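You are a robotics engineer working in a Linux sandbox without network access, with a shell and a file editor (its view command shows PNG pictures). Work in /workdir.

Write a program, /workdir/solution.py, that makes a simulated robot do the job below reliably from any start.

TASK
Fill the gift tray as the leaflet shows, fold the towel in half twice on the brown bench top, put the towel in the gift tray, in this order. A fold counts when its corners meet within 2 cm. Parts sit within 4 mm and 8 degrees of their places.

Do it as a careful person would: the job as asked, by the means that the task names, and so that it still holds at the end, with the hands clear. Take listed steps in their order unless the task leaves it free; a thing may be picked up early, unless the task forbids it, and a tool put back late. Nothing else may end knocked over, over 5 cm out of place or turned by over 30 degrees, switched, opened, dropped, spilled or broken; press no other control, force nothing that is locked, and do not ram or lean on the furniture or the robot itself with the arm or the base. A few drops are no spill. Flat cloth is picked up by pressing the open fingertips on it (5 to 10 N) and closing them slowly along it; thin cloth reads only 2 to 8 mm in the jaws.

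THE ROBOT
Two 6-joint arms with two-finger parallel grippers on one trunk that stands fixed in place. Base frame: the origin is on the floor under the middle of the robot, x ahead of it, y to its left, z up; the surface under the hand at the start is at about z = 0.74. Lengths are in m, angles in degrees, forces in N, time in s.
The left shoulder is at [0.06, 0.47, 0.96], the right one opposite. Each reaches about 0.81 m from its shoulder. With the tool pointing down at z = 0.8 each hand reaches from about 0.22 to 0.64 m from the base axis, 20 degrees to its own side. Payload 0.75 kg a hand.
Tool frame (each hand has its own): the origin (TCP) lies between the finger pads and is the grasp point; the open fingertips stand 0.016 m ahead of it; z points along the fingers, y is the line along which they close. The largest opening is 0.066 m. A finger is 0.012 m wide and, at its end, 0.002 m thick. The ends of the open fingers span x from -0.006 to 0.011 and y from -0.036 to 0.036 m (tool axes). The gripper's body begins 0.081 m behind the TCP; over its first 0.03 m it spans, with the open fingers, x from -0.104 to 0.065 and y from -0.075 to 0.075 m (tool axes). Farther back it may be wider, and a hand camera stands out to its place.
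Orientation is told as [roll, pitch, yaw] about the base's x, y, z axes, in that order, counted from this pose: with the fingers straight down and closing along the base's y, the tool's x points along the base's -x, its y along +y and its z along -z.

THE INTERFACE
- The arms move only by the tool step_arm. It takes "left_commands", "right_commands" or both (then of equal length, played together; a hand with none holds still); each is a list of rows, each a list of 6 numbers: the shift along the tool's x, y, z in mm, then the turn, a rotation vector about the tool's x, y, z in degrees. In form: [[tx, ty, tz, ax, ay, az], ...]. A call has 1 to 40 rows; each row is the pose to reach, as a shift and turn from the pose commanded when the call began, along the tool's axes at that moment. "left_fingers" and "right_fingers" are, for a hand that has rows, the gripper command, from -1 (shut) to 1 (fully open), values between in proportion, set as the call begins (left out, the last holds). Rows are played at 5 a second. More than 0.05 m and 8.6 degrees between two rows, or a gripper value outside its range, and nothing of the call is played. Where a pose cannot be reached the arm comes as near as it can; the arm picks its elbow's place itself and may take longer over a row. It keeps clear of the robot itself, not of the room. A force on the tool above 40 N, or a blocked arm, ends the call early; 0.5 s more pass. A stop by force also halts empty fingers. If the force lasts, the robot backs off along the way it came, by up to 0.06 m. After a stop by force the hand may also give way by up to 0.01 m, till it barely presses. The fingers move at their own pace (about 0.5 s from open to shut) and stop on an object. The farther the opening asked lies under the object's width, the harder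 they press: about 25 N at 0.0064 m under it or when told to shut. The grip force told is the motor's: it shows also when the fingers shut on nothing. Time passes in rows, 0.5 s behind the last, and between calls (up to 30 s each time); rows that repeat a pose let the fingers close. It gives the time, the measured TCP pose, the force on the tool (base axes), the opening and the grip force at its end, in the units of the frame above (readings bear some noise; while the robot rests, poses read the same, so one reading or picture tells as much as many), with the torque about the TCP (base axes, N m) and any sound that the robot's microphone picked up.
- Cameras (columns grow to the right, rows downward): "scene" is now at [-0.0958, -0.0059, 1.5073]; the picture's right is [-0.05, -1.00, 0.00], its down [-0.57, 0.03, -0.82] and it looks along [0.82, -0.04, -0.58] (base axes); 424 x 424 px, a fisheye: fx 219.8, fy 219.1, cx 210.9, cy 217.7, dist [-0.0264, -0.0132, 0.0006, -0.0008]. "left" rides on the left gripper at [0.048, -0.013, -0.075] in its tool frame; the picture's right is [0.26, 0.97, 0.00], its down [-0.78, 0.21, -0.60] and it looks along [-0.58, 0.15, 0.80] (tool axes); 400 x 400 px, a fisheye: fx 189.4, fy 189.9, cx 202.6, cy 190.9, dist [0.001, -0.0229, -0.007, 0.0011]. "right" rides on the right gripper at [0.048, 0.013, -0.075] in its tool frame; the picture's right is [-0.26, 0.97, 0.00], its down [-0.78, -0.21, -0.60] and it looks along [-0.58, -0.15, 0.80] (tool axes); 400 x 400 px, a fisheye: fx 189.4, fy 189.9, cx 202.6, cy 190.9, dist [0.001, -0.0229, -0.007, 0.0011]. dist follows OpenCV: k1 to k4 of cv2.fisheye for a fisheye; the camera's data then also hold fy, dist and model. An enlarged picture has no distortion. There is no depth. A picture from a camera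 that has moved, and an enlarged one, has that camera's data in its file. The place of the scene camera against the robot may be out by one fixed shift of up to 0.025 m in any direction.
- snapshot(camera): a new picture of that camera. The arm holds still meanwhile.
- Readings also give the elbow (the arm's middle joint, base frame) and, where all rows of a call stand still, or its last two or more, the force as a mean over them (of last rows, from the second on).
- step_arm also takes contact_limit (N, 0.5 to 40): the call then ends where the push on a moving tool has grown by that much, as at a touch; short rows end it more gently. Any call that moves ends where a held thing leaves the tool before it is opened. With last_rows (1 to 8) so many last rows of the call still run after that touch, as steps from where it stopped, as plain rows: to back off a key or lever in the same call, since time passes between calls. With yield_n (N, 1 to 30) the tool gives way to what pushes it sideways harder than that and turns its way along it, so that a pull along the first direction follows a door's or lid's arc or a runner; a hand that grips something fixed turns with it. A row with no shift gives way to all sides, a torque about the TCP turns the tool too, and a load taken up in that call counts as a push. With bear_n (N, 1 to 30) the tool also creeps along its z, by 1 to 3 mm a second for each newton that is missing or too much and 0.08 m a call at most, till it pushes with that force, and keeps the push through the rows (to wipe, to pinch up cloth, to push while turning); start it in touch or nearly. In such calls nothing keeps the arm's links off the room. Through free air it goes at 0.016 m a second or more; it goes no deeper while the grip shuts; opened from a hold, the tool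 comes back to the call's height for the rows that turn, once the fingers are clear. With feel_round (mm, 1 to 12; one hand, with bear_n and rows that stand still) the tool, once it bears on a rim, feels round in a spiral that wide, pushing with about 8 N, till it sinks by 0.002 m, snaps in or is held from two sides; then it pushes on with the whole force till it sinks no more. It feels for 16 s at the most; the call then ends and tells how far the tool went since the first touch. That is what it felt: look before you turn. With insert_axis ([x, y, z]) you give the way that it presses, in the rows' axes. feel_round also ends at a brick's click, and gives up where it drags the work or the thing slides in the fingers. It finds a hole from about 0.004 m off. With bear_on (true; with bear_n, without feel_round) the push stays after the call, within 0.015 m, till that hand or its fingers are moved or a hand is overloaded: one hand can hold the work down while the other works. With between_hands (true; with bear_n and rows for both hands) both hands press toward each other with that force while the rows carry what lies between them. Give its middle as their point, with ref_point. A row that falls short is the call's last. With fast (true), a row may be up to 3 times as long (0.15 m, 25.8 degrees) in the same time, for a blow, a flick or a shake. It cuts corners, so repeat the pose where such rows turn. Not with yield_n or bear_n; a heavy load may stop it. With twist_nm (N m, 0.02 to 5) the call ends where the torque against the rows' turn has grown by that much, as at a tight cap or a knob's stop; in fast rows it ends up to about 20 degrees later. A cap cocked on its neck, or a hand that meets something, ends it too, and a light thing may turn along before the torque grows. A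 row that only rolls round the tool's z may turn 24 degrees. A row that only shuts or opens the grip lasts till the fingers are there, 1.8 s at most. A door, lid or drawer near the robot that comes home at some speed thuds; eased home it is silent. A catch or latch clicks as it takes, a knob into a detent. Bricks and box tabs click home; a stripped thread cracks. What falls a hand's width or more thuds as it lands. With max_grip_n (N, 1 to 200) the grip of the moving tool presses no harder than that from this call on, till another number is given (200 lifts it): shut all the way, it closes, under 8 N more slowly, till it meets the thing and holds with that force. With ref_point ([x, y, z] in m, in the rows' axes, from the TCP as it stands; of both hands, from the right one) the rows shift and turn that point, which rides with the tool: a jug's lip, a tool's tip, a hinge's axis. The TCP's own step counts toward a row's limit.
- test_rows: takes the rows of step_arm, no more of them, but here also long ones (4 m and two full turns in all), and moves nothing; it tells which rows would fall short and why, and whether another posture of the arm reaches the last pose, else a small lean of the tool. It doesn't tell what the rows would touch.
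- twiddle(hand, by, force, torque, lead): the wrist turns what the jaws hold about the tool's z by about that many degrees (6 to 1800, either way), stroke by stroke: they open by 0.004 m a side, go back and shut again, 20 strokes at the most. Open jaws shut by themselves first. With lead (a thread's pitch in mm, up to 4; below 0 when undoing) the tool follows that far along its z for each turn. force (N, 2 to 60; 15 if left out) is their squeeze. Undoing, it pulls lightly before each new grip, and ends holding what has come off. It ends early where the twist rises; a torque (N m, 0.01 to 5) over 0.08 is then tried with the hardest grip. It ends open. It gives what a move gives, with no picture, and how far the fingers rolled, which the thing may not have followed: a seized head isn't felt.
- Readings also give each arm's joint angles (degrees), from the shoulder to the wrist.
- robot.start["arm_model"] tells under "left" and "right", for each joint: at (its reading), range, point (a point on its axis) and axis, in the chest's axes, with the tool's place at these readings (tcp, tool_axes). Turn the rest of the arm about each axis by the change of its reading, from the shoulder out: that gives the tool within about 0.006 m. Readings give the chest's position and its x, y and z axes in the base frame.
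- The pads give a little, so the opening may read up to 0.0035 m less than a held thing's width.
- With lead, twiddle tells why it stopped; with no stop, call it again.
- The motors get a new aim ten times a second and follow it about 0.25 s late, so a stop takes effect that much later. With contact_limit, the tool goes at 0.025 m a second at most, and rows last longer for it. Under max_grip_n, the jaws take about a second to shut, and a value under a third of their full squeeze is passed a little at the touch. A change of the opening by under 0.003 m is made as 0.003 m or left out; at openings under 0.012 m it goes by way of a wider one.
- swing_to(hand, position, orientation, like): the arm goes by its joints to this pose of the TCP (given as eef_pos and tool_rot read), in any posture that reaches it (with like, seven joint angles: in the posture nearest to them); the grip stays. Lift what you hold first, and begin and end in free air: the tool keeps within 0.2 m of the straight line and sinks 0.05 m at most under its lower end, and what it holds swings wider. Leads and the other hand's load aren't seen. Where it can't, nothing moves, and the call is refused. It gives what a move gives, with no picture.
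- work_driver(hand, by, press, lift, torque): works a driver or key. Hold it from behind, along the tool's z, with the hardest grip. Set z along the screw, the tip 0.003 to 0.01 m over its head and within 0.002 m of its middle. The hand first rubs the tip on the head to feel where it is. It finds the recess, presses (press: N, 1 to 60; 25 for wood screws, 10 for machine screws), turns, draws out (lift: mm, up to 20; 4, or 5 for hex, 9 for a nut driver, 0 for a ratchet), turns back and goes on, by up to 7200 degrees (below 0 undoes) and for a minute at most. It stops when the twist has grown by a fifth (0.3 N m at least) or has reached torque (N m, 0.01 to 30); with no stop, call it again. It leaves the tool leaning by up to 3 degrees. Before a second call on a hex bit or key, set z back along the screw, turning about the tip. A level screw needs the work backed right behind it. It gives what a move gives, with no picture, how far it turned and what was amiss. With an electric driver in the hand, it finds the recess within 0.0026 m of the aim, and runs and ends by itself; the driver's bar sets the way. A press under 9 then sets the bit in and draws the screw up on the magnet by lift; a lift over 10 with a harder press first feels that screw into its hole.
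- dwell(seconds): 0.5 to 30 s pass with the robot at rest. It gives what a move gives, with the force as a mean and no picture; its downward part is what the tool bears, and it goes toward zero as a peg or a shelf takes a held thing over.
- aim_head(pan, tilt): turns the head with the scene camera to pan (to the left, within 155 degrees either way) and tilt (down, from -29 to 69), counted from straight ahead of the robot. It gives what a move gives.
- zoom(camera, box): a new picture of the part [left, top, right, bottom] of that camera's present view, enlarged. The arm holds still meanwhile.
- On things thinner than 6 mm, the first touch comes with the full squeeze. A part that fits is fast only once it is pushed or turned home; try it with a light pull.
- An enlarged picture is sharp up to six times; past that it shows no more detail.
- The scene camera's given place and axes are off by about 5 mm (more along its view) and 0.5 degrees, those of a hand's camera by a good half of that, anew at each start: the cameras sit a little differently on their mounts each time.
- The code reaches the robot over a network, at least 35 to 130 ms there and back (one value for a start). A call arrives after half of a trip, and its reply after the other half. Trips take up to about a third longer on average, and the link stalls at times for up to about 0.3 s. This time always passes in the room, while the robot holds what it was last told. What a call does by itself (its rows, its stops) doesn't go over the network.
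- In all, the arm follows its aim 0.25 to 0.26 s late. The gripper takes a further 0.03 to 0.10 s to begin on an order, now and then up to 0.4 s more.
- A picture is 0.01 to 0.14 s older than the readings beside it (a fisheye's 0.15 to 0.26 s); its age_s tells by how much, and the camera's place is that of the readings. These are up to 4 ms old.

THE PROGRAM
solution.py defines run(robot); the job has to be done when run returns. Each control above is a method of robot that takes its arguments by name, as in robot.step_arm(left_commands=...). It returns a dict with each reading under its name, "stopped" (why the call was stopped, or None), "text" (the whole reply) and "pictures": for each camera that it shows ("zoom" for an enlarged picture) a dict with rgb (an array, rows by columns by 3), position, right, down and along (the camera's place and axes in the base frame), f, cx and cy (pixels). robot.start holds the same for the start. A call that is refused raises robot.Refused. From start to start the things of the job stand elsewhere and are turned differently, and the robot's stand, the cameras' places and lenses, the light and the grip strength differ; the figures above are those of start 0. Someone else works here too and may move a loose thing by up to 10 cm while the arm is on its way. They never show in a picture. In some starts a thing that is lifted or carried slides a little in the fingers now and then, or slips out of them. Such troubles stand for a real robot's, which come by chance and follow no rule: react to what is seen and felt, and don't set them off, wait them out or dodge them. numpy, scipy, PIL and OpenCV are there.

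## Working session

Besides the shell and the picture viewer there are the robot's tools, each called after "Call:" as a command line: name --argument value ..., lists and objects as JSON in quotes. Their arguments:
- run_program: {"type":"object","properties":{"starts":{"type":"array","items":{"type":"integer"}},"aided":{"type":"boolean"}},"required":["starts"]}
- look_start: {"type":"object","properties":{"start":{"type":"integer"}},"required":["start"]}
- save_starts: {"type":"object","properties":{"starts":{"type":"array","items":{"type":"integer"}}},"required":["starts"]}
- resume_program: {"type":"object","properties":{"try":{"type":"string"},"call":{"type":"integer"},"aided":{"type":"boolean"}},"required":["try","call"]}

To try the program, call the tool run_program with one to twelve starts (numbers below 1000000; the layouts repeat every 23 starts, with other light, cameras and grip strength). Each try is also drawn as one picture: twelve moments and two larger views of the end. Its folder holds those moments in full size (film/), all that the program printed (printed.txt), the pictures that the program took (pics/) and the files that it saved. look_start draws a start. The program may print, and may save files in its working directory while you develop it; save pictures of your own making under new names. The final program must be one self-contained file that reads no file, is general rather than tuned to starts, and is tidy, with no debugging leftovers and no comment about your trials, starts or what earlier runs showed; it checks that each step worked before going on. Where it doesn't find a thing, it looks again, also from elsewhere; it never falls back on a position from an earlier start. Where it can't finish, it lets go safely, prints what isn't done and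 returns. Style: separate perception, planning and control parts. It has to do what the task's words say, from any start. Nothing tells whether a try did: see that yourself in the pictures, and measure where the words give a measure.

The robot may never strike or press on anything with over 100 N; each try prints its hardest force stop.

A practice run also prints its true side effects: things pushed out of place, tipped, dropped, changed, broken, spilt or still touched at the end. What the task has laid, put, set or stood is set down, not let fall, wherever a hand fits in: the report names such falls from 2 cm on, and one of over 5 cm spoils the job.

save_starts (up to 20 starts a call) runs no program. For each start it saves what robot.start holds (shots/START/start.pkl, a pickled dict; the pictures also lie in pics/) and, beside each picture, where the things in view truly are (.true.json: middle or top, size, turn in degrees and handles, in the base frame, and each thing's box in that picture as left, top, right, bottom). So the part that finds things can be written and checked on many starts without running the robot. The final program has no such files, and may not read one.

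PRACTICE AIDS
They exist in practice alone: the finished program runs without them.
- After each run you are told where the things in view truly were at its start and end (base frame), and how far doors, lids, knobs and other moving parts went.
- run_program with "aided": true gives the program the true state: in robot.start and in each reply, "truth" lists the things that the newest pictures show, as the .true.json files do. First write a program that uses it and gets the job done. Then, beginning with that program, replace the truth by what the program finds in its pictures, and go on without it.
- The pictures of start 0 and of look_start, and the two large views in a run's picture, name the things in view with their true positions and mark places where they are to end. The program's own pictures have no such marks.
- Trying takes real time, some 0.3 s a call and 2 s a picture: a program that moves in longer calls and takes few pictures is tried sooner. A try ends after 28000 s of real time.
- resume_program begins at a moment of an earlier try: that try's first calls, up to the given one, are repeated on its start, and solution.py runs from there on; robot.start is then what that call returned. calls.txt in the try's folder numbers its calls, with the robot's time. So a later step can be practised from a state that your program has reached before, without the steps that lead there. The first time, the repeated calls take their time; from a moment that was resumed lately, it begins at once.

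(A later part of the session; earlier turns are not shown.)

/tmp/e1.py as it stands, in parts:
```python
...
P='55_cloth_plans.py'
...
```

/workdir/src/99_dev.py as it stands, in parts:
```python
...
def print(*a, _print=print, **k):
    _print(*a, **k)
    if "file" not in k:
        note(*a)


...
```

View /workdir/view/a.png

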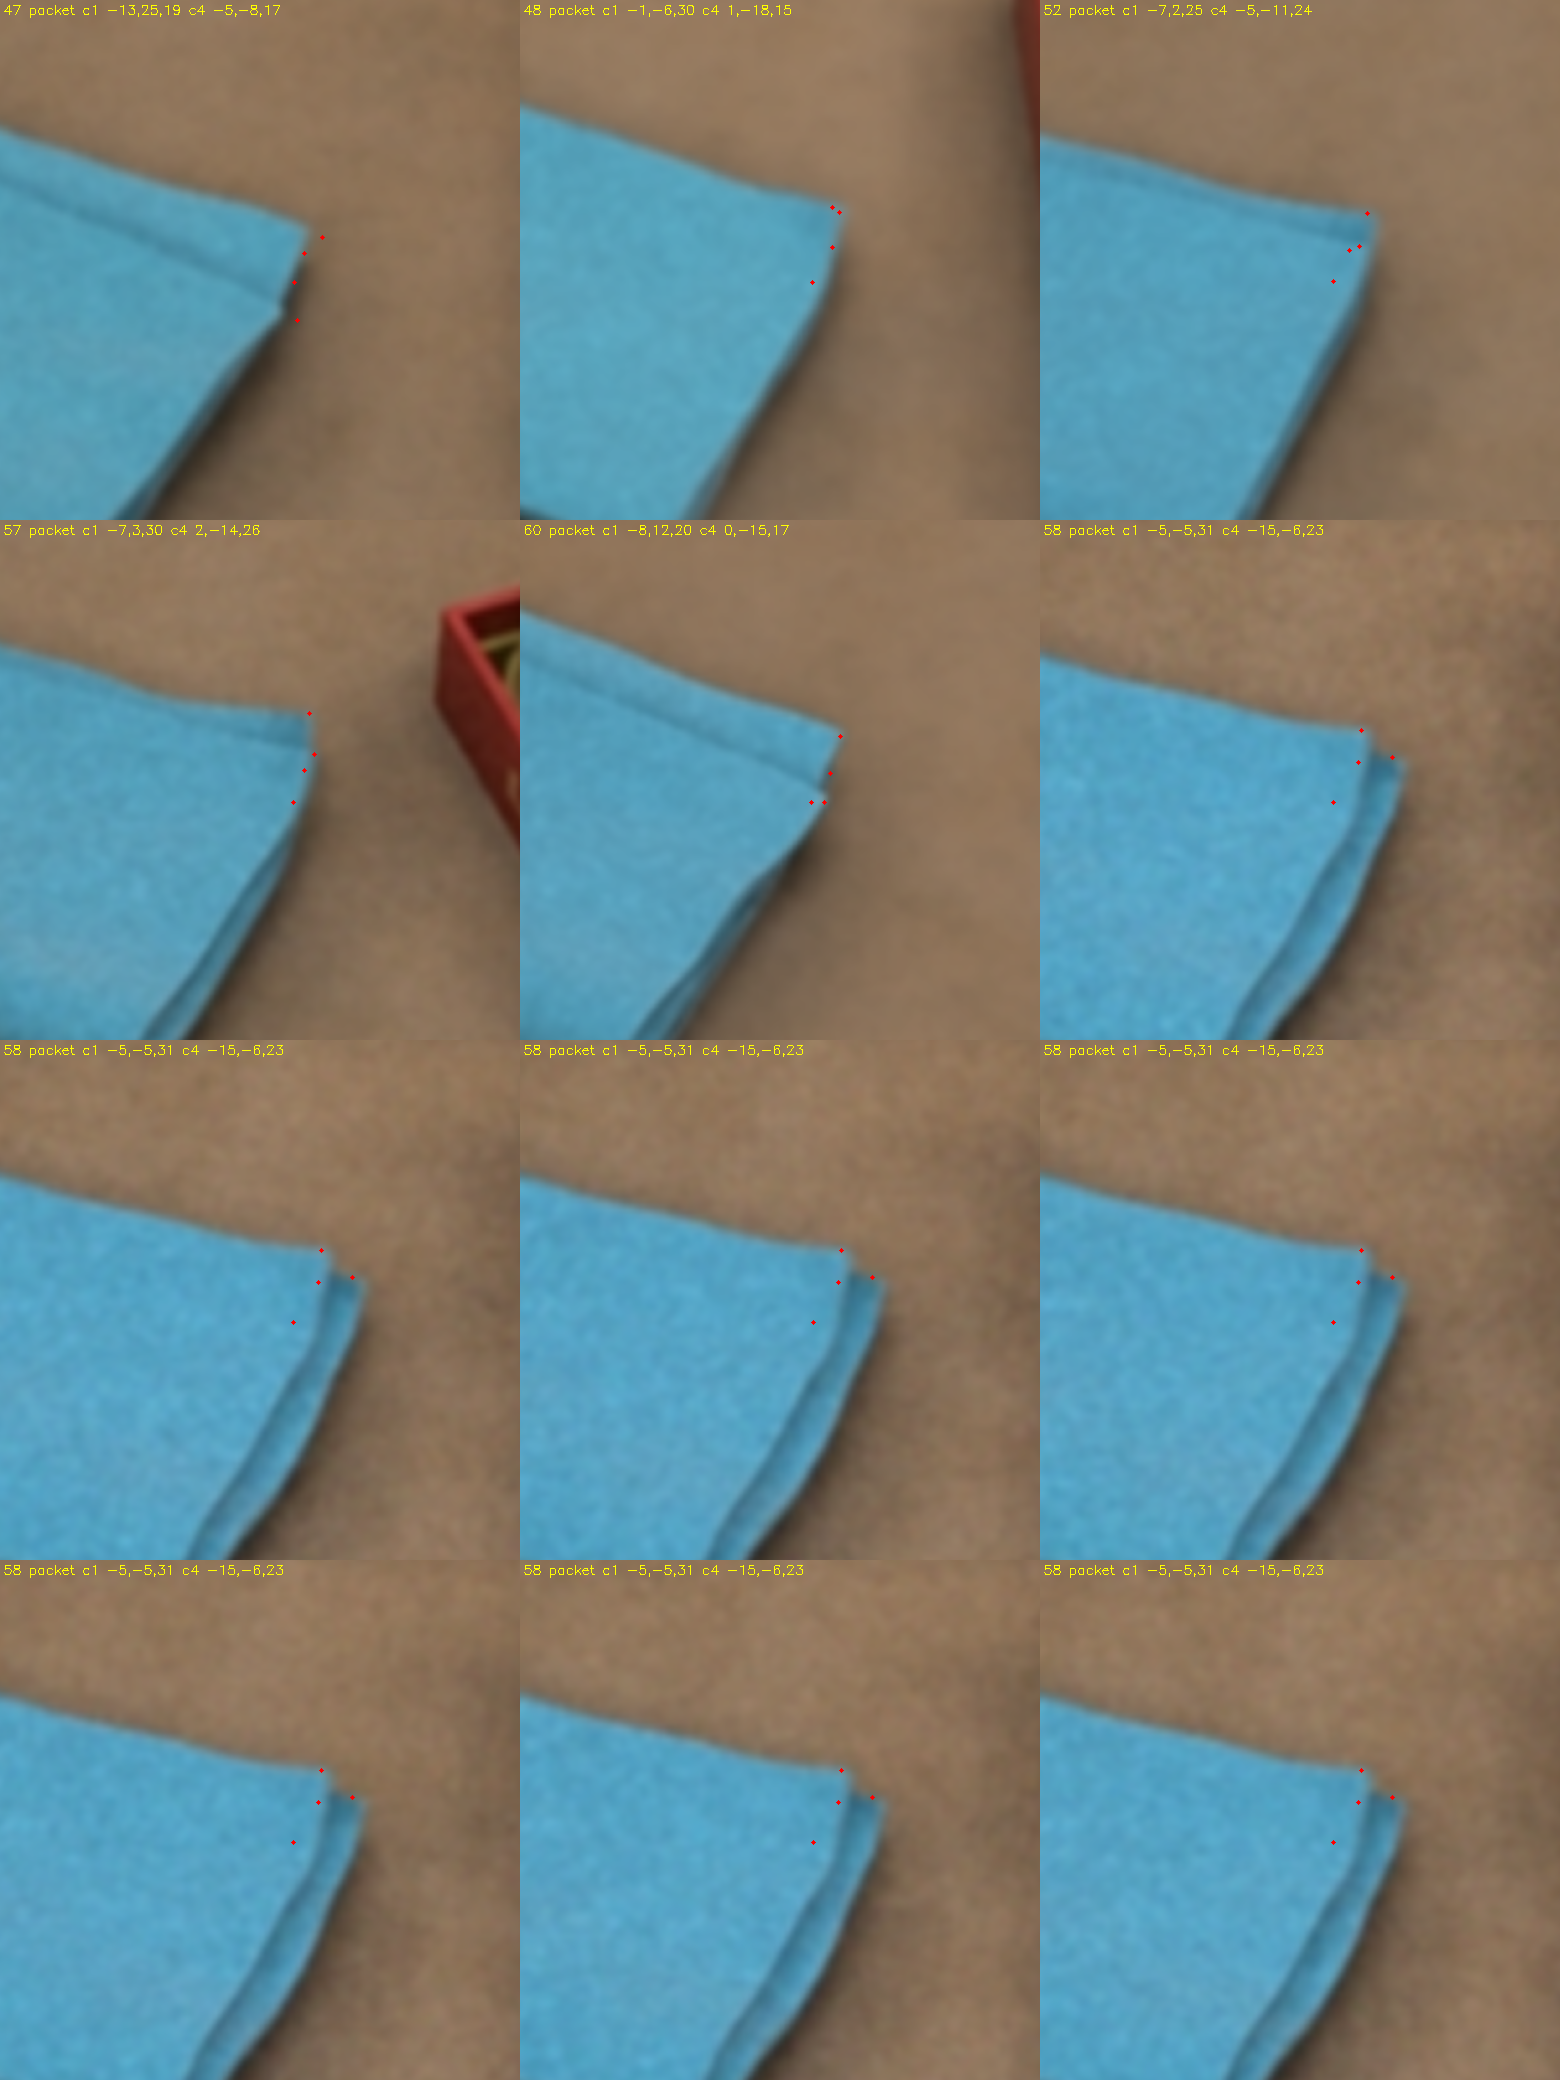

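```bash
cd /workdir && cat > tools/sums.py <<'E'
import re,glob,sys,numpy as np
for d in sorted(glob.glob('/workdir/runs/0[6-9]*')+glob.glob('/workdir/runs/1*')):
    if len(sys.argv)>1 and not any(a in d.split('/')[-1][:3] for a in sys.argv[1:]): continue
    try: L=open(d+'/notes.txt').read()
    except: continue
    S={}
    for m in re.finditer(r'STAT (\w+) \S+ c2 \[(.*?)\] c1 \[(.*?)\] c3 \[(.*?)\] c4 \[(.*?)\] tips (.*?) \[(0\.\d+), (0\.\d+)\]',L):
        if m[1]=='packet' and 'packet' in S: continue
        S[m[1]]=[np.array(eval(m[i])) for i in (3,4,5)]+[float(m[8])]
    if 'packet' not in S or 'square' not in S: continue
    q=S['square']; out=f"{d.split('/')[-1]:12} sq w{q[0][1]} c4in {q[0][1]-q[2][1]:3} c3out {-q[1][1]:3} slack {q[0][1]-q[2][1]+q[1][1]:3} | op {S.get('nipped',[0]*4)[3]*1000:.1f} {S.get('land2',[0]*4)[3]*1000:.1f}"
    for k in ('packet','end'):
        if k in S:
            c1,c3,c4,_=S[k]; P=np.array([[0,0],c1[:2],c3[:2],c4[:2]]); g=np.linalg.norm(P[:,None]-P,axis=2).max()
            out+=f" | {k[0]} a{-c3[1]:3} b{c1[1]-c4[1]:3} S{-c3[1]+c1[1]-c4[1]:3} c1y{c1[1]:3} z{c1[2]:2} max{g:3.0f}"
    print(out)
E
python3 tools/sums.py
```

```text
064_start5   sq w255 c4in  -8 c3out -11 slack   3 | op 4.2 4.2 | p a-11 b 28 S 17 c1y 10 z22 max 30 | e a-18 b 32 S 14 c1y 18 z26 max 33
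067_start2   sq w257 c4in  17 c3out   7 slack  10 | op 4.3 4.0 | p a  7 b 17 S 24 c1y -3 z19 max 21 | e a  8 b 21 S 29 c1y  5 z24 max 21
068_start2   sq w258 c4in  11 c3out  -1 slack  12 | op 4.3 4.0 | p a  2 b 13 S 15 c1y  0 z21 max 16
069_start12  sq w257 c4in   8 c3out  -1 slack   9 | op 4.1 4.1 | p a  2 b 27 S 29 c1y 37 z53 max 42 | e a 95 b 31 S126 c1y-37 z45 max158
069_start18  sq w255 c4in  10 c3out  -4 slack  14 | op 4.2 3.9 | p a -1 b 25 S 24 c1y -6 z23 max 32 | e a-13 b 17 S  4 c1y  0 z29 max 30
069_start3   sq w255 c4in   7 c3out   2 slack   5 | op 4.2 4.2 | p a  1 b 31 S 32 c1y-17 z14 max 48 | e a 15 b 17 S 32 c1y-46 z11 max 89
069_start8   sq w256 c4in  -2 c3out  -9 slack   7 | op 4.2 3.8 | p a-12 b184 S172 c1y160 z 3 max244 | e a -6 b 51 S 45 c1y 54 z 7 max225
076_start4   sq w256 c4in  11 c3out   4 slack   7 | op 6.9 6.5 | p a  7 b  9 S 16 c1y  8 z29 max 20 | e a  7 b 14 S 21 c1y 10 z40 max 24
078_start10  sq w255 c4in  12 c3out   7 slack   5 | op 7.0 6.7 | p a  8 b 13 S 21 c1y  7 z28 max 23 | e a 17 b  4 S 21 c1y-16 z25 max 25
078_start11  sq w255 c4in   5 c3out  -1 slack   6 | op 6.7 6.4 | p a -1 b 13 S 12 c1y 10 z31 max 18 | e a 91 b 13 S104 c1y-87 z27 max173
078_start14  sq w256 c4in   3 c3out  -1 slack   4 | op 6.4 4.4 | p a  0 b 24 S 24 c1y 14 z23 max 26 | e a 18 b 22 S 40 c1y -4 z24 max136
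078_start15  sq w257 c4in   7 c3out  -3 slack  10 | op 7.1 4.7 | p a -2 b 14 S 12 c1y 15 z30 max 21 | e a-13 b  9 S -4 c1y  6 z37 max 64
078_start16  sq w255 c4in   9 c3out   1 slack   8 | op 6.1 5.9 | p a  1 b 11 S 12 c1y 11 z31 max 19 | e a 54 b  3 S 57 c1y-52 z31 max147
082_start0   sq w256 c4in  15 c3out   6 slack   9 | op 4.6 4.3 | p a  8 b  8 S 16 c1y  3 z23 max 12 | e a 12 b 11 S 23 c1y  2 z27 max 16
082_start12  sq w256 c4in  14 c3out   6 slack   8 | op 4.6 4.3 | p a  7 b 13 S 20 c1y  9 z25 max 19 | e a 14 b 15 S 29 c1y  0 z27 max 17
082_start17  sq w258 c4in  15 c3out   7 slack   8 | op 6.5 4.1 | p a  8 b  4 S 12 c1y  3 z23 max 15 | e a 10 b  7 S 17 c1y  0 z30 max 12
082_start19  sq w257 c4in  18 c3out  11 slack   7 | op 3.6 2.7 | p a 10 b168 S178 c1y164 z 3 max179 | e a 32 b158 S190 c1y123 z34 max190
082_start2   sq w257 c4in  22 c3out  14 slack   8 | op 6.1 5.8 | p a 14 b  1 S 15 c1y  7 z24 max 24 | e a 20 b -1 S 19 c1y  2 z27 max 28
082_start21  sq w256 c4in  22 c3out  11 slack  11 | op 4.4 4.3 | p a 11 b -5 S  6 c1y -4 z25 max 16 | e a 21 b -3 S 18 c1y-15 z26 max 22
082_start3   sq w257 c4in   9 c3out   3 slack   6 | op 6.5 6.5 | p a  3 b 12 S 15 c1y  8 z26 max 17 | e a  8 b 13 S 21 c1y  5 z30 max 19
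082_start5   sq w256 c4in   8 c3out   3 slack   5 | op 6.4 6.2 | p a  4 b 11 S 15 c1y  9 z26 max 17 | e a 10 b 13 S 23 c1y  4 z31 max 17
082_start7   sq w256 c4in  17 c3out  13 slack   4 | op 4.7 4.7 | p a 11 b -2 S  9 c1y -3 z29 max 17 | e a 21 b 16 S 37 c1y-10 z27 max 27
084_start29  sq w252 c4in   0 c3out  -1 slack   1 | op 5.1 4.5 | p a -1 b 15 S 14 c1y 19 z29 max 24
084_start32  sq w256 c4in   2 c3out  -6 slack   8 | op 6.3 4.2 | p a -5 b 21 S 16 c1y 22 z22 max 23 | e a -1 b 22 S 21 c1y 20 z26 max 22
084_start33  sq w256 c4in  11 c3out   4 slack   7 | op 6.2 5.8 | p a  5 b 28 S 33 c1y 18 z35 max 33 | e a  6 b 22 S 28 c1y 12 z37 max 28
084_start37  sq w257 c4in  11 c3out   0 slack  11 | op 6.2 5.5 | p a  4 b 13 S 17 c1y 12 z23 max 16 | e a 63 b 31 S 94 c1y-29 z20 max184
084_start38  sq w256 c4in   6 c3out  -3 slack   9 | op 5.4 4.4 | p a  1 b 16 S 17 c1y 19 z31 max 29 | e a  4 b 15 S 19 c1y 16 z31 max 27
084_start39  sq w257 c4in  18 c3out   8 slack  10 | op 6.5 5.1 | p a  9 b  2 S 11 c1y  8 z24 max 18
084_start42  sq w256 c4in   9 c3out   2 slack   7 | op 6.6 5.1 | p a  3 b 19 S 22 c1y 13 z36 max 24 | e a 10 b 15 S 25 c1y  5 z33 max 20
084_start43  sq w255 c4in  11 c3out   1 slack  10 | op 6.5 6.3 | p a  1 b 17 S 18 c1y 15 z36 max 20 | e a  6 b 13 S 19 c1y  8 z33 max 14
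092_start47  sq w258 c4in  14 c3out   7 slack   7 | op 5.6 4.8 | p a  8 b 33 S 41 c1y 25 z19 max 35 | e a 14 b 28 S 42 c1y 19 z23 max 34
092_start48  sq w256 c4in  19 c3out   9 slack  10 | op 6.5 6.1 | p a 10 b 12 S 22 c1y -6 z30 max 18 | e a 20 b 20 S 40 c1y  2 z34 max 22
092_start50  sq w243 c4in  -1 c3out   9 slack -10 | op 5.9 5.5 | p a  2 b 25 S 27 c1y -5 z27 max 31 | e a  3 b 30 S 33 c1y  2 z30 max 31
092_start52  sq w257 c4in  20 c3out   8 slack  12 | op 6.4 6.0 | p a 11 b 13 S 24 c1y  2 z25 max 14 | e a 17 b 22 S 39 c1y  8 z31 max 26
092_start54  sq w257 c4in  15 c3out   4 slack  11 | op 7.8 4.5 | p a  3 b 14 S 17 c1y  8 z20 max 16 | e a  9 b 19 S 28 c1y  9 z24 max 19
092_start57  sq w255 c4in  11 c3out   8 slack   3 | op 6.3 6.0 | p a  9 b 17 S 26 c1y  3 z30 max 19 | e a 13 b 21 S 34 c1y  6 z33 max 21
092_start58  sq w258 c4in  18 c3out  10 slack   8 | op 7.4 6.9 | p a 11 b  1 S 12 c1y -5 z31 max 16
092_start60  sq w256 c4in  12 c3out   5 slack   7 | op 8.1 4.6 | p a  7 b 27 S 34 c1y 12 z20 max 28 | e a 10 b 30 S 40 c1y 13 z25 max 31
092_start62  sq w254 c4in   4 c3out   0 slack   4 | op 6.5 5.0 | p a  0 b 21 S 21 c1y  8 z20 max 25 | e a  8 b 18 S 26 c1y -4 z24 max 23
092_start68  sq w246 c4in  11 c3out  11 slack   0 | op 5.1 4.9 | p a 13 b  2 S 15 c1y -7 z21 max 13 | e a 21 b  7 S 28 c1y-10 z23 max 21
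```

```bash
cd /workdir && f(){ awk '/Planning: holding and carrying cloth/{p=1} /Control: soft arms/{p=0} /^class ClothHands/{p=1} /Control: using the cameras/{p=0} /^class Folding/{p=1} /^def run/{p=0} p' $1 | grep -v "^RESUME" | cut -c1-200; }; f runs/082_start0/solution.py > /tmp/s082; f runs/084_start29/solution.py > /tmp/s084; f runs/092_start47/solution.py > /tmp/s092; echo "--- 082 -> 084"; diff /tmp/s082 /tmp/s084; echo "--- 084 -> 092"; diff /tmp/s084 /tmp/s092 | grep -v "^[<>] *note\|^[<>] *stat"
```

```text
--- 082 -> 084
11c11
<     The fingers `slant` toward the left of the ridge, which makes the left one the higher.
---
>     The inner finger is on the ridge's left, and is the higher one if the fingers `slant`.
12a13
>     With `flip` the hand is turned half round.
17a19,23
>     flip: bool = False
> 
>     @property
>     def inward(self):
>         return heading(self.ridge + np.pi / 2)
22,24c28,30
<     def flipped(self, flip=True):
<         """The same hold with the hand turned half round."""
<         return dataclasses.replace(self, ridge=self.ridge + np.pi, slant=-self.slant) if flip else self
---
>     def opened(self, width):
>         """The hold once the jaws have opened by `width` while the inner finger stayed put."""
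>         return self.moved(-width / 2 * self.inward)
32c38,39
<     place and pins a stack of the height `pinned` while the outer finger slides under it.
---
>     place and pins a stack of the height `pinned` while the outer finger slides in. Jaws that
>     shut to less than `least` do not have all the layers.
37a45
>     least: float = 0.0012
43c51
<                     inward - np.pi / 2, np.arcsin(self.rise / self.opening), True).flipped(flip)
---
>                     inward - np.pi / 2, np.arcsin(self.rise / self.opening), True, flip)
53,55c61,63
< TWO_LAYERS = Pinch(depth=0.046, opening=0.062, thickness=0.006, rise=0.007,
<                    scooping=(0.043, 0.028, 0.016), pinned=0.005)
< FOUR_LAYERS = Pinch(depth=0.057, opening=0.066, thickness=0.008, rise=0.0135,
---
> TWO_LAYERS = Pinch(depth=0.060, opening=0.066, thickness=0.006, rise=0.007, least=0.0041,
>                    scooping=(0.05, 0.034, 0.018), pinned=0.005)
> FOUR_LAYERS = Pinch(depth=0.057, opening=0.066, thickness=0.008, rise=0.0135, least=0.0077,
56a65
> RELEASE_OPENINGS = (0.018, 0.033)
71,72c80,83
<     x, _, z = apply(room.calibration.tool(hand, joints), HAND_BODY).T
<     return min(room.arm_gap(hand, joints, HAND_BODY), np.maximum(x - 0.185, z - 0.83).min())
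---
>     tool = room.calibration.tool(hand, joints)
>     x, _, z = apply(tool, HAND_BODY).T
>     return min(room.arm_gap(hand, joints, HAND_BODY), np.maximum(x - 0.185, z - 0.83).min(),
>                room.thing_gap(apply(tool, FINGER_ENDS), [TRAY]))
78a90
>     ridge = hold.ridge + np.pi * hold.flip - radial
81c93
<     for swerve in [hold.ridge - radial] if hold.strict else np.radians([0, 30, -30, 60, -60, 90]):
---
>     for swerve in [ridge] if hold.strict else np.radians([0, 30, -30, 60, -60, 90]):
87,88c99
<             pose = on_tips(hold.point, slanting @ tool_axes(radial + swerve, lean,
<                                                             hold.ridge - radial - swerve))
---
>             pose = on_tips(hold.point, slanting @ tool_axes(radial + swerve, lean, ridge - swerve))
97c108
<                 cost += 60 * max(0.0, 0.02 - gap) if gap > 0.005 else np.inf
---
>                 cost += 60 * max(0.0, 0.022 - gap) if gap > 0.005 else np.inf
101a113,116
> def released(key):
>     return {hand: hold.opened(RELEASE_OPENINGS[-1]) for hand, hold in key.items()}
> 
> 
149c164
< LAYING_LEAD = frame([-0.012, -0.04, 0.0], about_z(0.1))
---
> LAYING_LEAD = frame([-0.005, -0.028, 0.0], about_z(0.07))
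154c169
< LANDING = {"left": (0.014, -0.024), "right": (-0.002, 0.003)}
---
> LANDING = {"left": (0.015, -0.020), "right": (-0.005, 0.008)}
159c174
< SIDE_INSET, SIDE_SPAN = 0.026, 0.2
---
> SIDE_INSET, SIDE_SPAN, SCOOP_EXTRA = 0.028, 0.19, 0.007
169c184
< SCOOPING, TRAILING = np.radians([39.0, 18.0])
---
> SCOOPING, TRAILING = np.radians([39.0, 14.0])
170a186
> LEAVING = ((0.005, 0.05, 25), (0.03, 0.14, 25), (0.05, 0.28, 15), (0.03, CARRYING_HEIGHT, 0))
195c211
<     return {"right": Hold(apply(side, [SIDE_INSET, aside, height]), yaw - turn, np.radians(slant)),
---
>     return {"right": Hold(apply(side, [SIDE_INSET, aside + SCOOP_EXTRA, height]), yaw - turn, np.radians(slant)),
199c215
< def turning_holds(start, goal, share, height):
---
> def turning_holds(start, goal, share):
204c220
<     return {hand: Hold(apply(pose, [SIDE[hand] * reach, SIDE[hand] * reach, height]),
---
>     return {hand: Hold(apply(pose, [SIDE[hand] * reach, SIDE[hand] * reach, 0.0]),
212c228
<                           tail - TRAILING + SCOOPING - np.pi / 2, np.radians(slant)).flipped(flip)}
---
>                           tail - TRAILING + SCOOPING - np.pi / 2, np.radians(slant), flip=flip)}
235c251,252
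<             + holds_cost(room, hem_holds(site, *RETURNING[0]), hem_holds(site, *RETURNING[-1])))
---
>             + holds_cost(room, hem_holds(site, *RETURNING[0]), hem_holds(site, *RETURNING[-1]),
>                          released(hem_holds(site, *RETURNING[-1]))))
255c272,273
<         yield holds_cost(room, side_holds(square, SIDE_SPAN, *LOWERING[-1]))
---
>         landing = side_holds(square, SIDE_SPAN, *LOWERING[-1])
>         yield holds_cost(room, landing, released(landing)) / 2
322c340
<         entry = Entry(apply(bay, GRIP_INSET - [0.134, 0.073, 0.0]), yaw_of(bay) + TRAILING, flip)
---
>         entry = Entry(apply(bay, GRIP_INSET - [0.122, 0.073, 0.0]), yaw_of(bay) + TRAILING, flip)
338a357
>         self.level = dict.fromkeys(HANDS, 0.0)
343,344c362,363
<     def holds(self, hand):
<         return 0.0012 < self.arms.opening(hand) < 0.03
---
>     def holds(self, hand, pinch=ONE_LAYER):
>         return self.arms.squeezes(hand) and self.arms.opening(hand) > pinch.least
369c388
<         """Presses the open fingertips on the cloth and the bench."""
---
>         """Presses the open fingertips on the cloth and the bench, and notes at what level that is."""
371d389
<         across = heading(hold.ridge + np.pi / 2)
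377c395
<             drift = (self.arms.tool(hand) - pose)[:3, 3] @ across
---
>             drift = (self.arms.tool(hand) - pose)[:3, 3] @ hold.inward
382c400,401
<             aim = shifted(aim, -0.8 * drift * across)
---
>             aim = shifted(aim, -0.8 * drift * hold.inward)
>         self.level[hand] = float(np.clip((self.arms.tool(hand) - pose)[2, 3], -0.005, 0.001))
385,388c404,406
<         """Slides the outer finger under a stack, which the inner one keeps pinned."""
<         side, axes = np.sign(hold.slant), self.arms.tool(hand)[:3, :3]
<         inward = side * heading(hold.ridge + np.pi / 2)
<         pin = self.tips(hand) + pinch.opening / 2 * np.cos(hold.slant) * inward
---
>         """Slides the outer finger against a stack, which the inner one keeps pinned."""
>         axes = self.arms.tool(hand)[:3, :3]
>         pin = self.tips(hand) + pinch.opening / 2 * np.cos(hold.slant) * hold.inward
390,391c408,409
<             slant = side * np.arcsin(pinch.pinned / opening)
<             point = pin - opening / 2 * np.cos(slant) * inward
---
>             slant = np.arcsin(pinch.pinned / opening)
>             point = pin - opening / 2 * np.cos(slant) * hold.inward
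398,399c416,419
<     def shut(self, hand):
<         """Shuts the pressing fingers along the cloth, and lifts them a little."""
---
>     def take(self, hand, hold, pinch):
>         """Pinches up a corner and returns the hold on it; unless all its layers came, it lets go."""
>         self.press(hand, hold, pinch)
>         self.scoop(hand, hold, pinch)
403c423,425
<         if not self.holds(hand):
---
>         taken = dataclasses.replace(hold, point=self.tips(hand), slant=0.0)
>         if not self.holds(hand, pinch):
>             self.let_go({hand: taken})
404a427
>         return taken
406,409c429,435
<     def take(self, hand, hold, pinch):
<         self.press(hand, hold, pinch)
<         self.scoop(hand, hold, pinch)
<         self.shut(hand)
---
>     def lift(self, taken, keys, pinch):
>         """Carries what was taken through the keys, and back if the right hand loses a layer."""
>         self.carry(keys, 0.012)
>         if not self.holds("right", pinch):
>             self.sweep([*keys[-2::-1], taken], 0.012)
>             self.let_go(taken)
>             raise Setback("a layer of the towel slipped from the fingers")
430,435c456,457
<     def let_go(self, key, outward, openings):
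<         """Opens the hands by steps, their inner fingers staying put, so that the corners fall outward.
< 
<         `outward` gives for each hand the bearing from its inner finger to its outer one.
<         """
<         poses = {hand: self.pose(hand, hold) for hand, hold in key.items()}
---
>     def let_go(self, key):
>         """Opens the hands by steps, their inner fingers staying put, so that the corners fall outward."""
437,439c459,461
<         for opening in openings:
<             shifts = {hand: (opening - shut[hand]) / 2 * heading(outward[hand]) for hand in key}
<             self.glide({hand: shifted(poses[hand], shifts[hand]) for hand in key}, 0.004,
---
>         for opening in RELEASE_OPENINGS:
>             opened = {hand: hold.opened(opening - shut[hand]) for hand, hold in key.items()}
>             self.glide({hand: self.pose(hand, hold) for hand, hold in opened.items()}, 0.004,
441,442c463
<             note("  open", [(1000 * difference(self.arms.tool(h), shifted(poses[h], shifts[h])))[:3] for h in key])
<         self.sweep([{hand: hold.moved(shifts[hand] + lift * UP) for hand, hold in key.items()}
---
>         self.sweep([{hand: hold.moved(lift * UP) for hand, hold in opened.items()}
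446c467
<         """Lowers the hands straight to the bench and opens them."""
---
>         """Lowers the hands straight to the bench."""
452d472
<         self.arms.grip(dict.fromkeys(hands, 0.04))
462c482
<         self.folds, self.yaw = 0, 0.0
---
>         self.folds, self.turns, self.yaw, self.delivered = 0, 0, 0.0, False
515c535
<         """Takes the hand's corner of the square's left side."""
---
>         """Takes the hand's corner of the square's left side. Returns the hold on it."""
519c539,540
<         self.hands.take(hand, pinch.hold(found(self.stack_near(hand, point, inward, 0.008)), inward, True), pinch)
---
>         point = found(self.stack_near(hand, point, inward, 0.008))
>         return self.hands.take(hand, pinch.hold(point, inward, True), pinch)
528a550,551
>         if drag is None:
>             raise Setback("the hands cannot take the towel's short edge between them")
578,579c601
<         self.hands.let_go(landing_holds(hem, *RETURNING[-1]),
<                           {hand: hem.facing + SIDE[hand] * 0.75 * np.pi for hand in HANDS}, (0.016, 0.032))
---
>         self.hands.let_go(landing_holds(hem, *RETURNING[-1]))
583,584c605,611
<         """Slides the square to a pose under the fingertips of both hands."""
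<         for hand, hold in turning_holds(square.pose, goal, 0.0, 0.008).items():
---
>         """Slides the square to a pose under the fingertips of both hands, pressing harder each time."""
>         def holds(share, lift):
>             return {hand: hold.moved((self.hands.level[hand] + lift) * UP) for hand, hold
>                     in turning_holds(square.pose, goal, share).items()}
> 
>         height = max(0.0, 0.007 - 0.003 * self.turns)
>         for hand, hold in holds(0.0, height).items():
587,590c614,616
<         self.hands.sweep([turning_holds(square.pose, goal, share, 0.008)
<                           for share in (0.25, 0.5, 0.75, 1.0)], 0.008)
<         self.yaw = yaw_of(goal)
<         self.hands.sweep([turning_holds(square.pose, goal, 1.0, height) for height in (0.03, 0.07)], 0.012)
---
>         self.hands.sweep([holds(share, height) for share in (0.25, 0.5, 0.75, 1.0)], 0.008)
>         self.turns, self.yaw = self.turns + 1, yaw_of(goal)
>         self.hands.sweep([holds(1.0, lift) for lift in (0.03, 0.07)], 0.012)
602,603c628
<         for hand in ("right", "left"):
<             self.nip_square(hand, square)
---
>         taken = {hand: self.nip_square(hand, square) for hand in ("right", "left")}
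607c632
<         self.hands.carry([side_holds(square, span, *key) for key in RAISING], 0.012)
---
>         self.hands.lift(taken, [side_holds(square, span, *key) for key in RAISING], TWO_LAYERS)
616,618c641
<         self.hands.let_go(side_holds(square, span, *LOWERING[-1]),
<                           {"right": square.yaw - np.radians(130), "left": square.yaw - np.radians(50)},
<                           (0.018, 0.032))
---
>         self.hands.let_go(side_holds(square, span, *LOWERING[-1]))
631c654
<         self.hands.take("right", FOUR_LAYERS.hold(*scoop_line(corner), entry.flip), FOUR_LAYERS)
---
>         hold = self.hands.take("right", FOUR_LAYERS.hold(*scoop_line(corner), entry.flip), FOUR_LAYERS)
633,635c656,659
<         start, tail = apply(corner, GRIP_INSET) - 0.05 * heading(packet.yaw + TRAILING), packet.yaw + TRAILING
<         self.hands.carry([trailing_hold(start, tail, entry.flip, *key) for key in (
<             (0.055, 0.05, 25), (0.08, 0.14, 25), (0.10, 0.28, 15), (0.08, CARRYING_HEIGHT, 0))])
---
>         leaving = [trailing_hold(hold.point + (BENCH_Z - hold.point[2]) * UP, packet.yaw + TRAILING, entry.flip, *key)
>                    for key in LEAVING]
>         self.hands.lift({"right": hold}, leaving[:2], FOUR_LAYERS)
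>         self.hands.carry(leaving[2:])
642,643c666
<         self.hands.let_go(entry.key(*ENTERING[-1]), {"right": entry.tail - TRAILING + SCOOPING + np.pi},
<                           (0.022, 0.034))
---
>         self.hands.let_go(entry.key(*ENTERING[-1]))
656c679
<             if self.folds == 2 and bay_excess(self.room, outline.points) < 0.1:
---
>             if self.folds == 2 and bay_excess(self.room, outline.points) < 0.03:
658a682
>                 self.delivered = True
685,687c709,716
<             self.hands.put_down(holding)
<         for hand in HANDS:
<             self.place.back_off(hand)
---
>             with contextlib.suppress(Setback):
>                 self.hands.put_down(holding)
>             self.arms.grip(dict.fromkeys(holding, 0.04))
>         self.place.back_off(*HANDS)
> 
>     def undone(self):
>         steps = ["fold the towel in half", "fold the towel in half again"][self.folds:]
>         return steps if self.delivered else [*steps, "put the towel in the gift tray"]
--- 084 -> 092
35c35
<     """A way to take a corner: one finger comes down `depth` inside it, the other outside.
---
>     """A way to take a corner with one finger inside it and one outside.
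37,39c37,40
<     The inner finger stands higher by `rise`. Where there are `scooping` openings, it stays in
<     place and pins a stack of the height `pinned` while the outer finger slides in. Jaws that
<     shut to less than `least` do not have all the layers.
---
>     Each stage gives how far inside the corner the outer finger is, the opening, and how much
>     higher the inner finger stands. The hand comes down at the first stage, after a `run_up` under
>     layers that overhang. In the others the outer finger rolls a stack up against the inner one,
>     which pins it. Jaws that shut to less than `least` do not have all the layers.
41,44c42,43
<     depth: float
<     opening: float
< truncated lines 325-349 >
...ing=0.066, thickness=0.006, rise=0.007, least=0.0041,
<                    scooping=(0.05, 0.034, 0.018), pinned=0.005)
< FOUR_LAYERS = Pinch(depth=0.057, opening=0.066, thickness=0.008, rise=0.0135, least=0.0077,
<                     scooping=(0.05, 0.036, 0.022), pinned=0.0105)
---
>     @property
>     def opening(self):
>         return self.stages[0][1]
> 
>     def hold(self, corner, inward, stage=0):
>         depth, opening, rise = self.stages[stage]
>         slant = np.arcsin(rise / opening)
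>         return Hold(corner + (depth + opening / 2 * np.cos(slant)) * heading(inward) + rise / 2 * UP,
>                     inward - np.pi / 2, slant, True, self.flip)
> 
>     def cost(self, room, hand, corner, inward):
>         """The mean cost of the first and the last stage."""
>         return holds_cost(room, *({hand: self.hold(corner, inward, stage)} for stage in (0, -1))) / 2
> 
> 
> ONE_LAYER = Pinch(((-0.012, 0.046, 0.0032),))
> CREASE = Pinch(((-0.014, 0.054, 0.0038),), thickness=0.006, flip=True)
> TWO_LAYERS = Pinch(((-0.006, 0.066, 0.007), (0.010, 0.050, 0.005), (0.026, 0.034, 0.005),
>                     (0.042, 0.018, 0.005)), thickness=0.006, least=0.0041, flip=True)
> FOUR_LAYERS = Pinch(((0.0, 0.066, 0.027), (0.0, 0.066, 0.0135), (0.016, 0.050, 0.0105),
>                      (0.030, 0.036, 0.0105), (0.045, 0.022, 0.0105)), least=0.0077, run_up=0.018)
118,119c122,123
<     """The summed cost of keys, each of which gives a hold for one hand or both."""
<     cost = 0.0
---
>     """The summed cost of keys, each with a hold for one hand or both; inf if a wrist must unwind."""
>     total, rolls = 0.0, {}
121,122c125,132
<         cost += plan_hold(room, hand, hold)[1] if cost < np.inf else 0.0
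<     return cost
---
>         pose, cost = plan_hold(room, hand, hold)
>         if pose is None:
>             return np.inf
>         roll = room.calibration.joints(hand, pose)[5]
>         if abs(roll - rolls.get(hand, roll)) > np.pi:
>             return np.inf
>         total, rolls[hand] = total + cost, roll
>     return total
168,169c178,179
< # layer out, so the first lays that layer a little ahead and to the right.
< LANDING = {"left": (0.015, -0.020), "right": (-0.005, 0.008)}
---
> # layer out at both its ends alike if the first lays that layer a little to the right.
> LANDING = {"left": (0.008, -0.022), "right": (-0.003, 0.002)}
174c184,187
< SIDE_INSET, SIDE_SPAN, SCOOP_EXTRA = 0.028, 0.19, 0.007
---
> SIDE_INSET, SIDE_SPAN = 0.028, 0.19
> 
> # The stroke that smooths the top layer toward its corner, as (ahead of the corner, height).
> STROKE = ((0.098, 0.07), (0.098, 0.04), (0.088, 0.018), (0.0, 0.018), (-0.012, 0.04), (-0.012, 0.09))
183c196
< GRIP_INSET = np.array([0.047, 0.044, 0.0])
---
> LOWEST_CORNER, GRIP_INSET = np.array([[0.002, 0.008, 0.0], [0.052, 0.049, 0.0]])
208,209c221
<     near, far = square.corners[1:3]
<     side = frame(near, about_z(bearing(far - near)))
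---
>     side = square.right_side
211c223
<     return {"right": Hold(apply(side, [SIDE_INSET, aside + SCOOP_EXTRA, height]), yaw - turn, np.radians(slant)),
---
>     return {"right": Hold(apply(side, [SIDE_INSET, aside - 0.002, height]), yaw - turn, np.radians(slant)),
214a227,232
> def stroke_holds(square):
>     side = square.right_side
>     return [{"right": Hold(apply(side, [ahead, 0.028, height]), yaw_of(side) - np.radians(65))}
>             for ahead, height in STROKE]
> 
> 
225c243
< def trailing_hold(point, tail, flip, short, height, slant):
---
> def trailing_hold(point, tail, short, height, slant):
228c246
<                           tail - TRAILING + SCOOPING - np.pi / 2, np.radians(slant), flip=flip)}
---
>                           tail - TRAILING + SCOOPING - np.pi / 2, np.radians(slant))}
231,234c249,251
< def scoop_line(corner):
<     """Where and toward which bearing the fingers get under a packet's near right corner."""
<     inward = yaw_of(corner) + SCOOPING
<     return apply(corner, GRIP_INSET) - FOUR_LAYERS.depth * heading(inward), inward
---
> def scoop_line(corner, yaw):
>     """Where and toward which bearing the fingers take a packet's near right corner."""
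>     return corner + about_z(yaw) @ LOWEST_CORNER, yaw + SCOOPING
271c288
<             yield 2 * SIDE_PINCHES[hand].cost(room, hand, square.corners[index], square.yaw + inward, True)
---
>             yield 2 * SIDE_PINCHES[hand].cost(room, hand, square.corners[index], square.yaw + inward)
274,275c291
<         line = scoop_line(frame(square.corners[1], about_z(square.yaw)))
<         yield min(FOUR_LAYERS.cost(room, "right", *line, flip) for flip in (False, True))
---
>         yield FOUR_LAYERS.cost(room, "right", *scoop_line(square.corners[1], square.yaw))
297,298c313,314
< def plan_drag(room, hem, anchor):
<     """The hold to which the left hand drags a hem's start, so that the right reaches its end.
---
> def plan_drag(room, hem):
>     """The hold to which the left hand drags a hem's start, and where its end will lie; or None.
300c316
<     The flat end of the towel swings round so that its long edge points away from the `anchor`.
---
>     The flat end of the towel swings round, so that its long edge points away from the rest.
302c318
<     best, least = None, np.inf
---
>     anchor, best, least = hem.start + 0.25 * heading(hem.facing), None, np.inf
312c328
<                 point + 0.2 * heading(way + error) + height * UP, way + error + 0.7 * np.pi)}
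---
>                 point + 0.23 * heading(way + error) + height * UP, way + error + 0.75 * np.pi)}
315c331
<             best, least = drag, cost
---
>             best, least = (drag, Hem(point, point + 0.23 * heading(way))), cost
324d339
<     flip: bool
326,327c341,343
<     def key(self, short, height, slant):
<         return trailing_hold(self.goal, self.tail, self.flip, short, height, slant)
---
>     @property
>     def keys(self):
>         return [trailing_hold(self.goal, self.tail, *key) for key in ENTERING]
335,336c351,352
< def plan_entry(room, corner):
<     """The best way to take the packet with this near right corner into the tray, or None."""
---
> def plan_entry(room):
>     """The best way to take the packet into the tray, or None."""
338c354
<     for flip, end in itertools.product((False, True), (-1, 1)):
---
>     for end in (-1, 1):
340c356
<         entry = Entry(apply(bay, GRIP_INSET - [0.122, 0.073, 0.0]), yaw_of(bay) + TRAILING, flip)
---
>         entry = Entry(apply(bay, GRIP_INSET - [0.122, 0.073, 0.0]), yaw_of(bay) + TRAILING)
343,345c359
<         cost = (100 * max(0.0, 0.02 - room.gap(hanging, [TRAY, *PARTS]))
<                 + FOUR_LAYERS.cost(room, "right", *scoop_line(corner), flip)
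<                 + holds_cost(room, *(entry.key(*key) for key in ENTERING)))
---
>         cost = 100 * max(0.0, 0.02 - room.gap(hanging, [TRAY, *PARTS])) + holds_cost(room, *entry.keys)
357c371
<         self.level = dict.fromkeys(HANDS, 0.0)
---
>         self.level, self.shut = dict.fromkeys(HANDS, 0.0), set()
363c377
<         return self.arms.squeezes(hand) and self.arms.opening(hand) > pinch.least
---
>         return hand in self.shut and self.arms.opening(hand) > pinch.least
379,382c393
<     def _pressing(self, hand):
<         return {"bear_n": 6.5, "insert_axis": (self.arms.tool(hand)[:3, :3].T @ -UP).tolist()}
< 
<     def ease_off(self, hand, height):
---
>     def ease_off(self, hand, height, opening):
384c395
<         self.glide({hand: shifted(self.arms.tool(hand), height * UP)}, 0.008)
---
>         self.glide({hand: shifted(self.arms.tool(hand), height * UP)}, 0.008, {hand: opening})
391c402,403
<         self.arms.sink(hand, aim, (0.04 + pinch.thickness,))
---
>         outside = -pinch.run_up * hold.inward
>         self.arms.sink(hand, shifted(aim, outside), (0.04 + pinch.thickness,))
393,394c405,408
<             self.arms.sink(hand, aim, (0.022 + pinch.thickness, 0.007 + pinch.thickness / 2))
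<             self.arms.grip({hand: pinch.opening}, 7, **self._pressing(hand))
---
>             self.arms.sink(hand, shifted(aim, outside), (0.022 + pinch.thickness, 0.007 + pinch.thickness / 2))
>             if pinch.run_up:
>                 self.arms.sink(hand, aim, (0.002,))
>             self.arms.press(hand, pinch.opening, 6.5)
399c413
<             self.ease_off(hand, 0.03)
---
>             self.ease_off(hand, 0.03, pinch.opening)
403,404c417,418
<     def scoop(self, hand, hold, pinch):
<         """Slides the outer finger against a stack, which the inner one keeps pinned."""
---
>     def scoop(self, hand, holds, pinch):
>         """Slides the pressing fingers from the first of a pinch's stages through the others."""
406,412c420,422
<         pin = self.tips(hand) + pinch.opening / 2 * np.cos(hold.slant) * hold.inward
<         for opening in pinch.scooping:
<             slant = np.arcsin(pinch.pinned / opening)
<             point = pin - opening / 2 * np.cos(slant) * hold.inward
<             point[2] = self.tips(hand)[2]
<             path = pose_line(self.arms.tool(hand), on_tips(
<                 point, rotation((slant - hold.slant) * heading(hold.ridge)) @ axes), 0.01)
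---
>         poses = [on_tips(hold.point, rotation((hold.slant - holds[0].slant) * heading(hold.ridge)) @ axes)
>                  for hold in holds]
>         for (before, pose), (_, opening, _), hold in zip(itertools.pairwise(poses), pinch.stages[1:], holds[1:]):
414c424,425
<                 self.arms.trace({hand: path + path[-1:] * 4}, {hand: opening}, True, **self._pressing(hand))
---
>                 self.arms.press(hand, opening, 4.5, self.arms.tool(hand) @ inverse(before) @ pose)
416c427
<     def take(self, hand, hold, pinch):
---
>     def take(self, hand, pinch, corner, inward):
418,420c429,433
<         self.press(hand, hold, pinch)
<         self.scoop(hand, hold, pinch)
<         self.arms.grip({hand: 0.0}, 7, max_grip_n=40, **self._pressing(hand))
---
>         holds = [pinch.hold(corner, inward, stage) for stage in range(len(pinch.stages))]
>         self.press(hand, holds[0], pinch)
>         self.scoop(hand, holds, pinch)
>         self.shut.add(hand)
>         self.arms.press(hand, 0.0, 6.5, max_grip_n=40)
422,423c435,436
<         self.ease_off(hand, 0.014)
<         taken = dataclasses.replace(hold, point=self.tips(hand), slant=0.0)
---
>         self.ease_off(hand, 0.014, 0.0)
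>         taken = dataclasses.replace(holds[0], point=self.tips(hand), slant=0.0)
439c452,453
<         paths = plan_sweep(self.room, {hand: self.arms.tool(hand) for hand in keys[0]}, keys, step)
---
>         room = self.place.room_for(*keys[0]) if len(keys[0]) == 1 else self.room
>         paths = plan_sweep(room, {hand: self.arms.tool(hand) for hand in keys[0]}, keys, step)
462a477
>             self.shut -= set(key)
465a481,486
>     def stroke(self, keys):
>         """Draws the nearly shut fingers of one hand through their holds."""
>         self.arms.grip(dict.fromkeys(keys[0], 0.012))
>         self.sweep(keys[:3], 0.008)
>         self.sweep(keys[3:], 0.007)
> 
532c553
<         self.hands.take(hand, ONE_LAYER.hold(self.approach(hand, point, inward).point, inward), ONE_LAYER)
---
>         self.hands.take(hand, ONE_LAYER, self.approach(hand, point, inward).point, inward)
538,540c559,560
<         self.hands.hover(hand, pinch.hold(point, inward, True), pinch.opening, 0.07)
<         point = found(self.stack_near(hand, point, inward, 0.008))
<         return self.hands.take(hand, pinch.hold(point, inward, True), pinch)
---
>         self.hands.hover(hand, pinch.hold(point, inward), pinch.opening, 0.07)
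>         return self.hands.take(hand, pinch, found(self.stack_near(hand, point, inward, 0.008)), inward)
548,550c568,569
<         hem = hems[0]
<         drag = plan_drag(self.room, hem, hem.start + 0.25 * heading(hem.facing))
<         if drag is None:
---
>         plan = plan_drag(self.room, hems[0])
>         if plan is None:
552c571,572
<         self.nip("left", hem.start, hem.facing - np.pi / 4)
---
>         drag, dragged = plan
>         self.nip("left", hems[0].start, hems[0].facing - np.pi / 4)
554,557c574,581
<         way = drag.ridge + np.pi / 4
<         point, inward = drag.point - 0.02 * UP + 0.235 * heading(way), way + 0.7 * np.pi
<         corner = self.approach("right", point, inward, 0.13, 0.1)
<         self.nip("right", corner.point, corner.inward)
---
>         for attempt in itertools.count():
>             try:
>                 corner = self.approach("right", dragged.end, dragged.facing + np.pi / 4, 0.13, 0.1)
>                 return self.nip("right", corner.point, corner.inward)
>             except Setback:
>                 if attempt or self.hands.holds("right"):
>                     raise
>                 self.place.back_off("right")
641c665,666
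<         self.hands.let_go(side_holds(square, span, *LOWERING[-1]))
---
>         landing = side_holds(square, span, *LOWERING[-1])
>         self.hands.let_go({"right": landing["right"]})
642a668,670
>         self.hands.stroke(stroke_holds(square))
>         self.hands.let_go({"left": landing["left"]})
646d673
<         corner = frame(packet.corners[1], about_z(packet.yaw))
648c675
<         entry = plan_entry(self.room, corner)
---
>         entry = plan_entry(self.room)
651,654c678,681
<         self.hands.hover("right", FOUR_LAYERS.hold(*scoop_line(corner), entry.flip), FULL_OPENING, 0.08)
<         corner[:3, 3] = found(self.stack_near("right", packet.corners[1], packet.yaw + np.pi / 4, 0.009))
<         hold = self.hands.take("right", FOUR_LAYERS.hold(*scoop_line(corner), entry.flip), FOUR_LAYERS)
---
>         self.hands.hover("right", FOUR_LAYERS.hold(*scoop_line(packet.corners[1], packet.yaw)), FULL_OPENING, 0.08)
>         corner = found(self.stack_near("right", packet.corners[1], packet.yaw + np.pi / 4, 0.009))
>         hold = self.hands.take("right", FOUR_LAYERS, *scoop_line(corner, packet.yaw))
656,657c683
<         leaving = [trailing_hold(hold.point + (BENCH_Z - hold.point[2]) * UP, packet.yaw + TRAILING, entry.flip, *key)
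<                    for key in LEAVING]
---
>         leaving = [trailing_hold(np.r_[hold.point[:2], BENCH_Z], packet.yaw + TRAILING, *key) for key in LEAVING]
658a685
661,662c688,689
<             "right", self.hands.pose("right", entry.key(*ENTERING[0])["right"])), 0.015)})
<         self.hands.carry([entry.key(*key) for key in ENTERING[1:2]])
---
>             "right", self.hands.pose("right", entry.keys[0]["right"])), 0.015)})
>         self.hands.carry(entry.keys[1:2])
664c691
<         self.hands.carry([entry.key(*key) for key in ENTERING[2:]], 0.014)
---
>         self.hands.carry(entry.keys[2:], 0.014)
666c693
<         self.hands.let_go(entry.key(*ENTERING[-1]))
---
>         self.hands.let_go(entry.keys[-1])
711c738,740
<             self.arms.grip(dict.fromkeys(holding, 0.04))
---
>         if self.hands.shut:
>             self.arms.grip(dict.fromkeys(self.hands.shut, 0.04))
>             self.hands.shut.clear()
```

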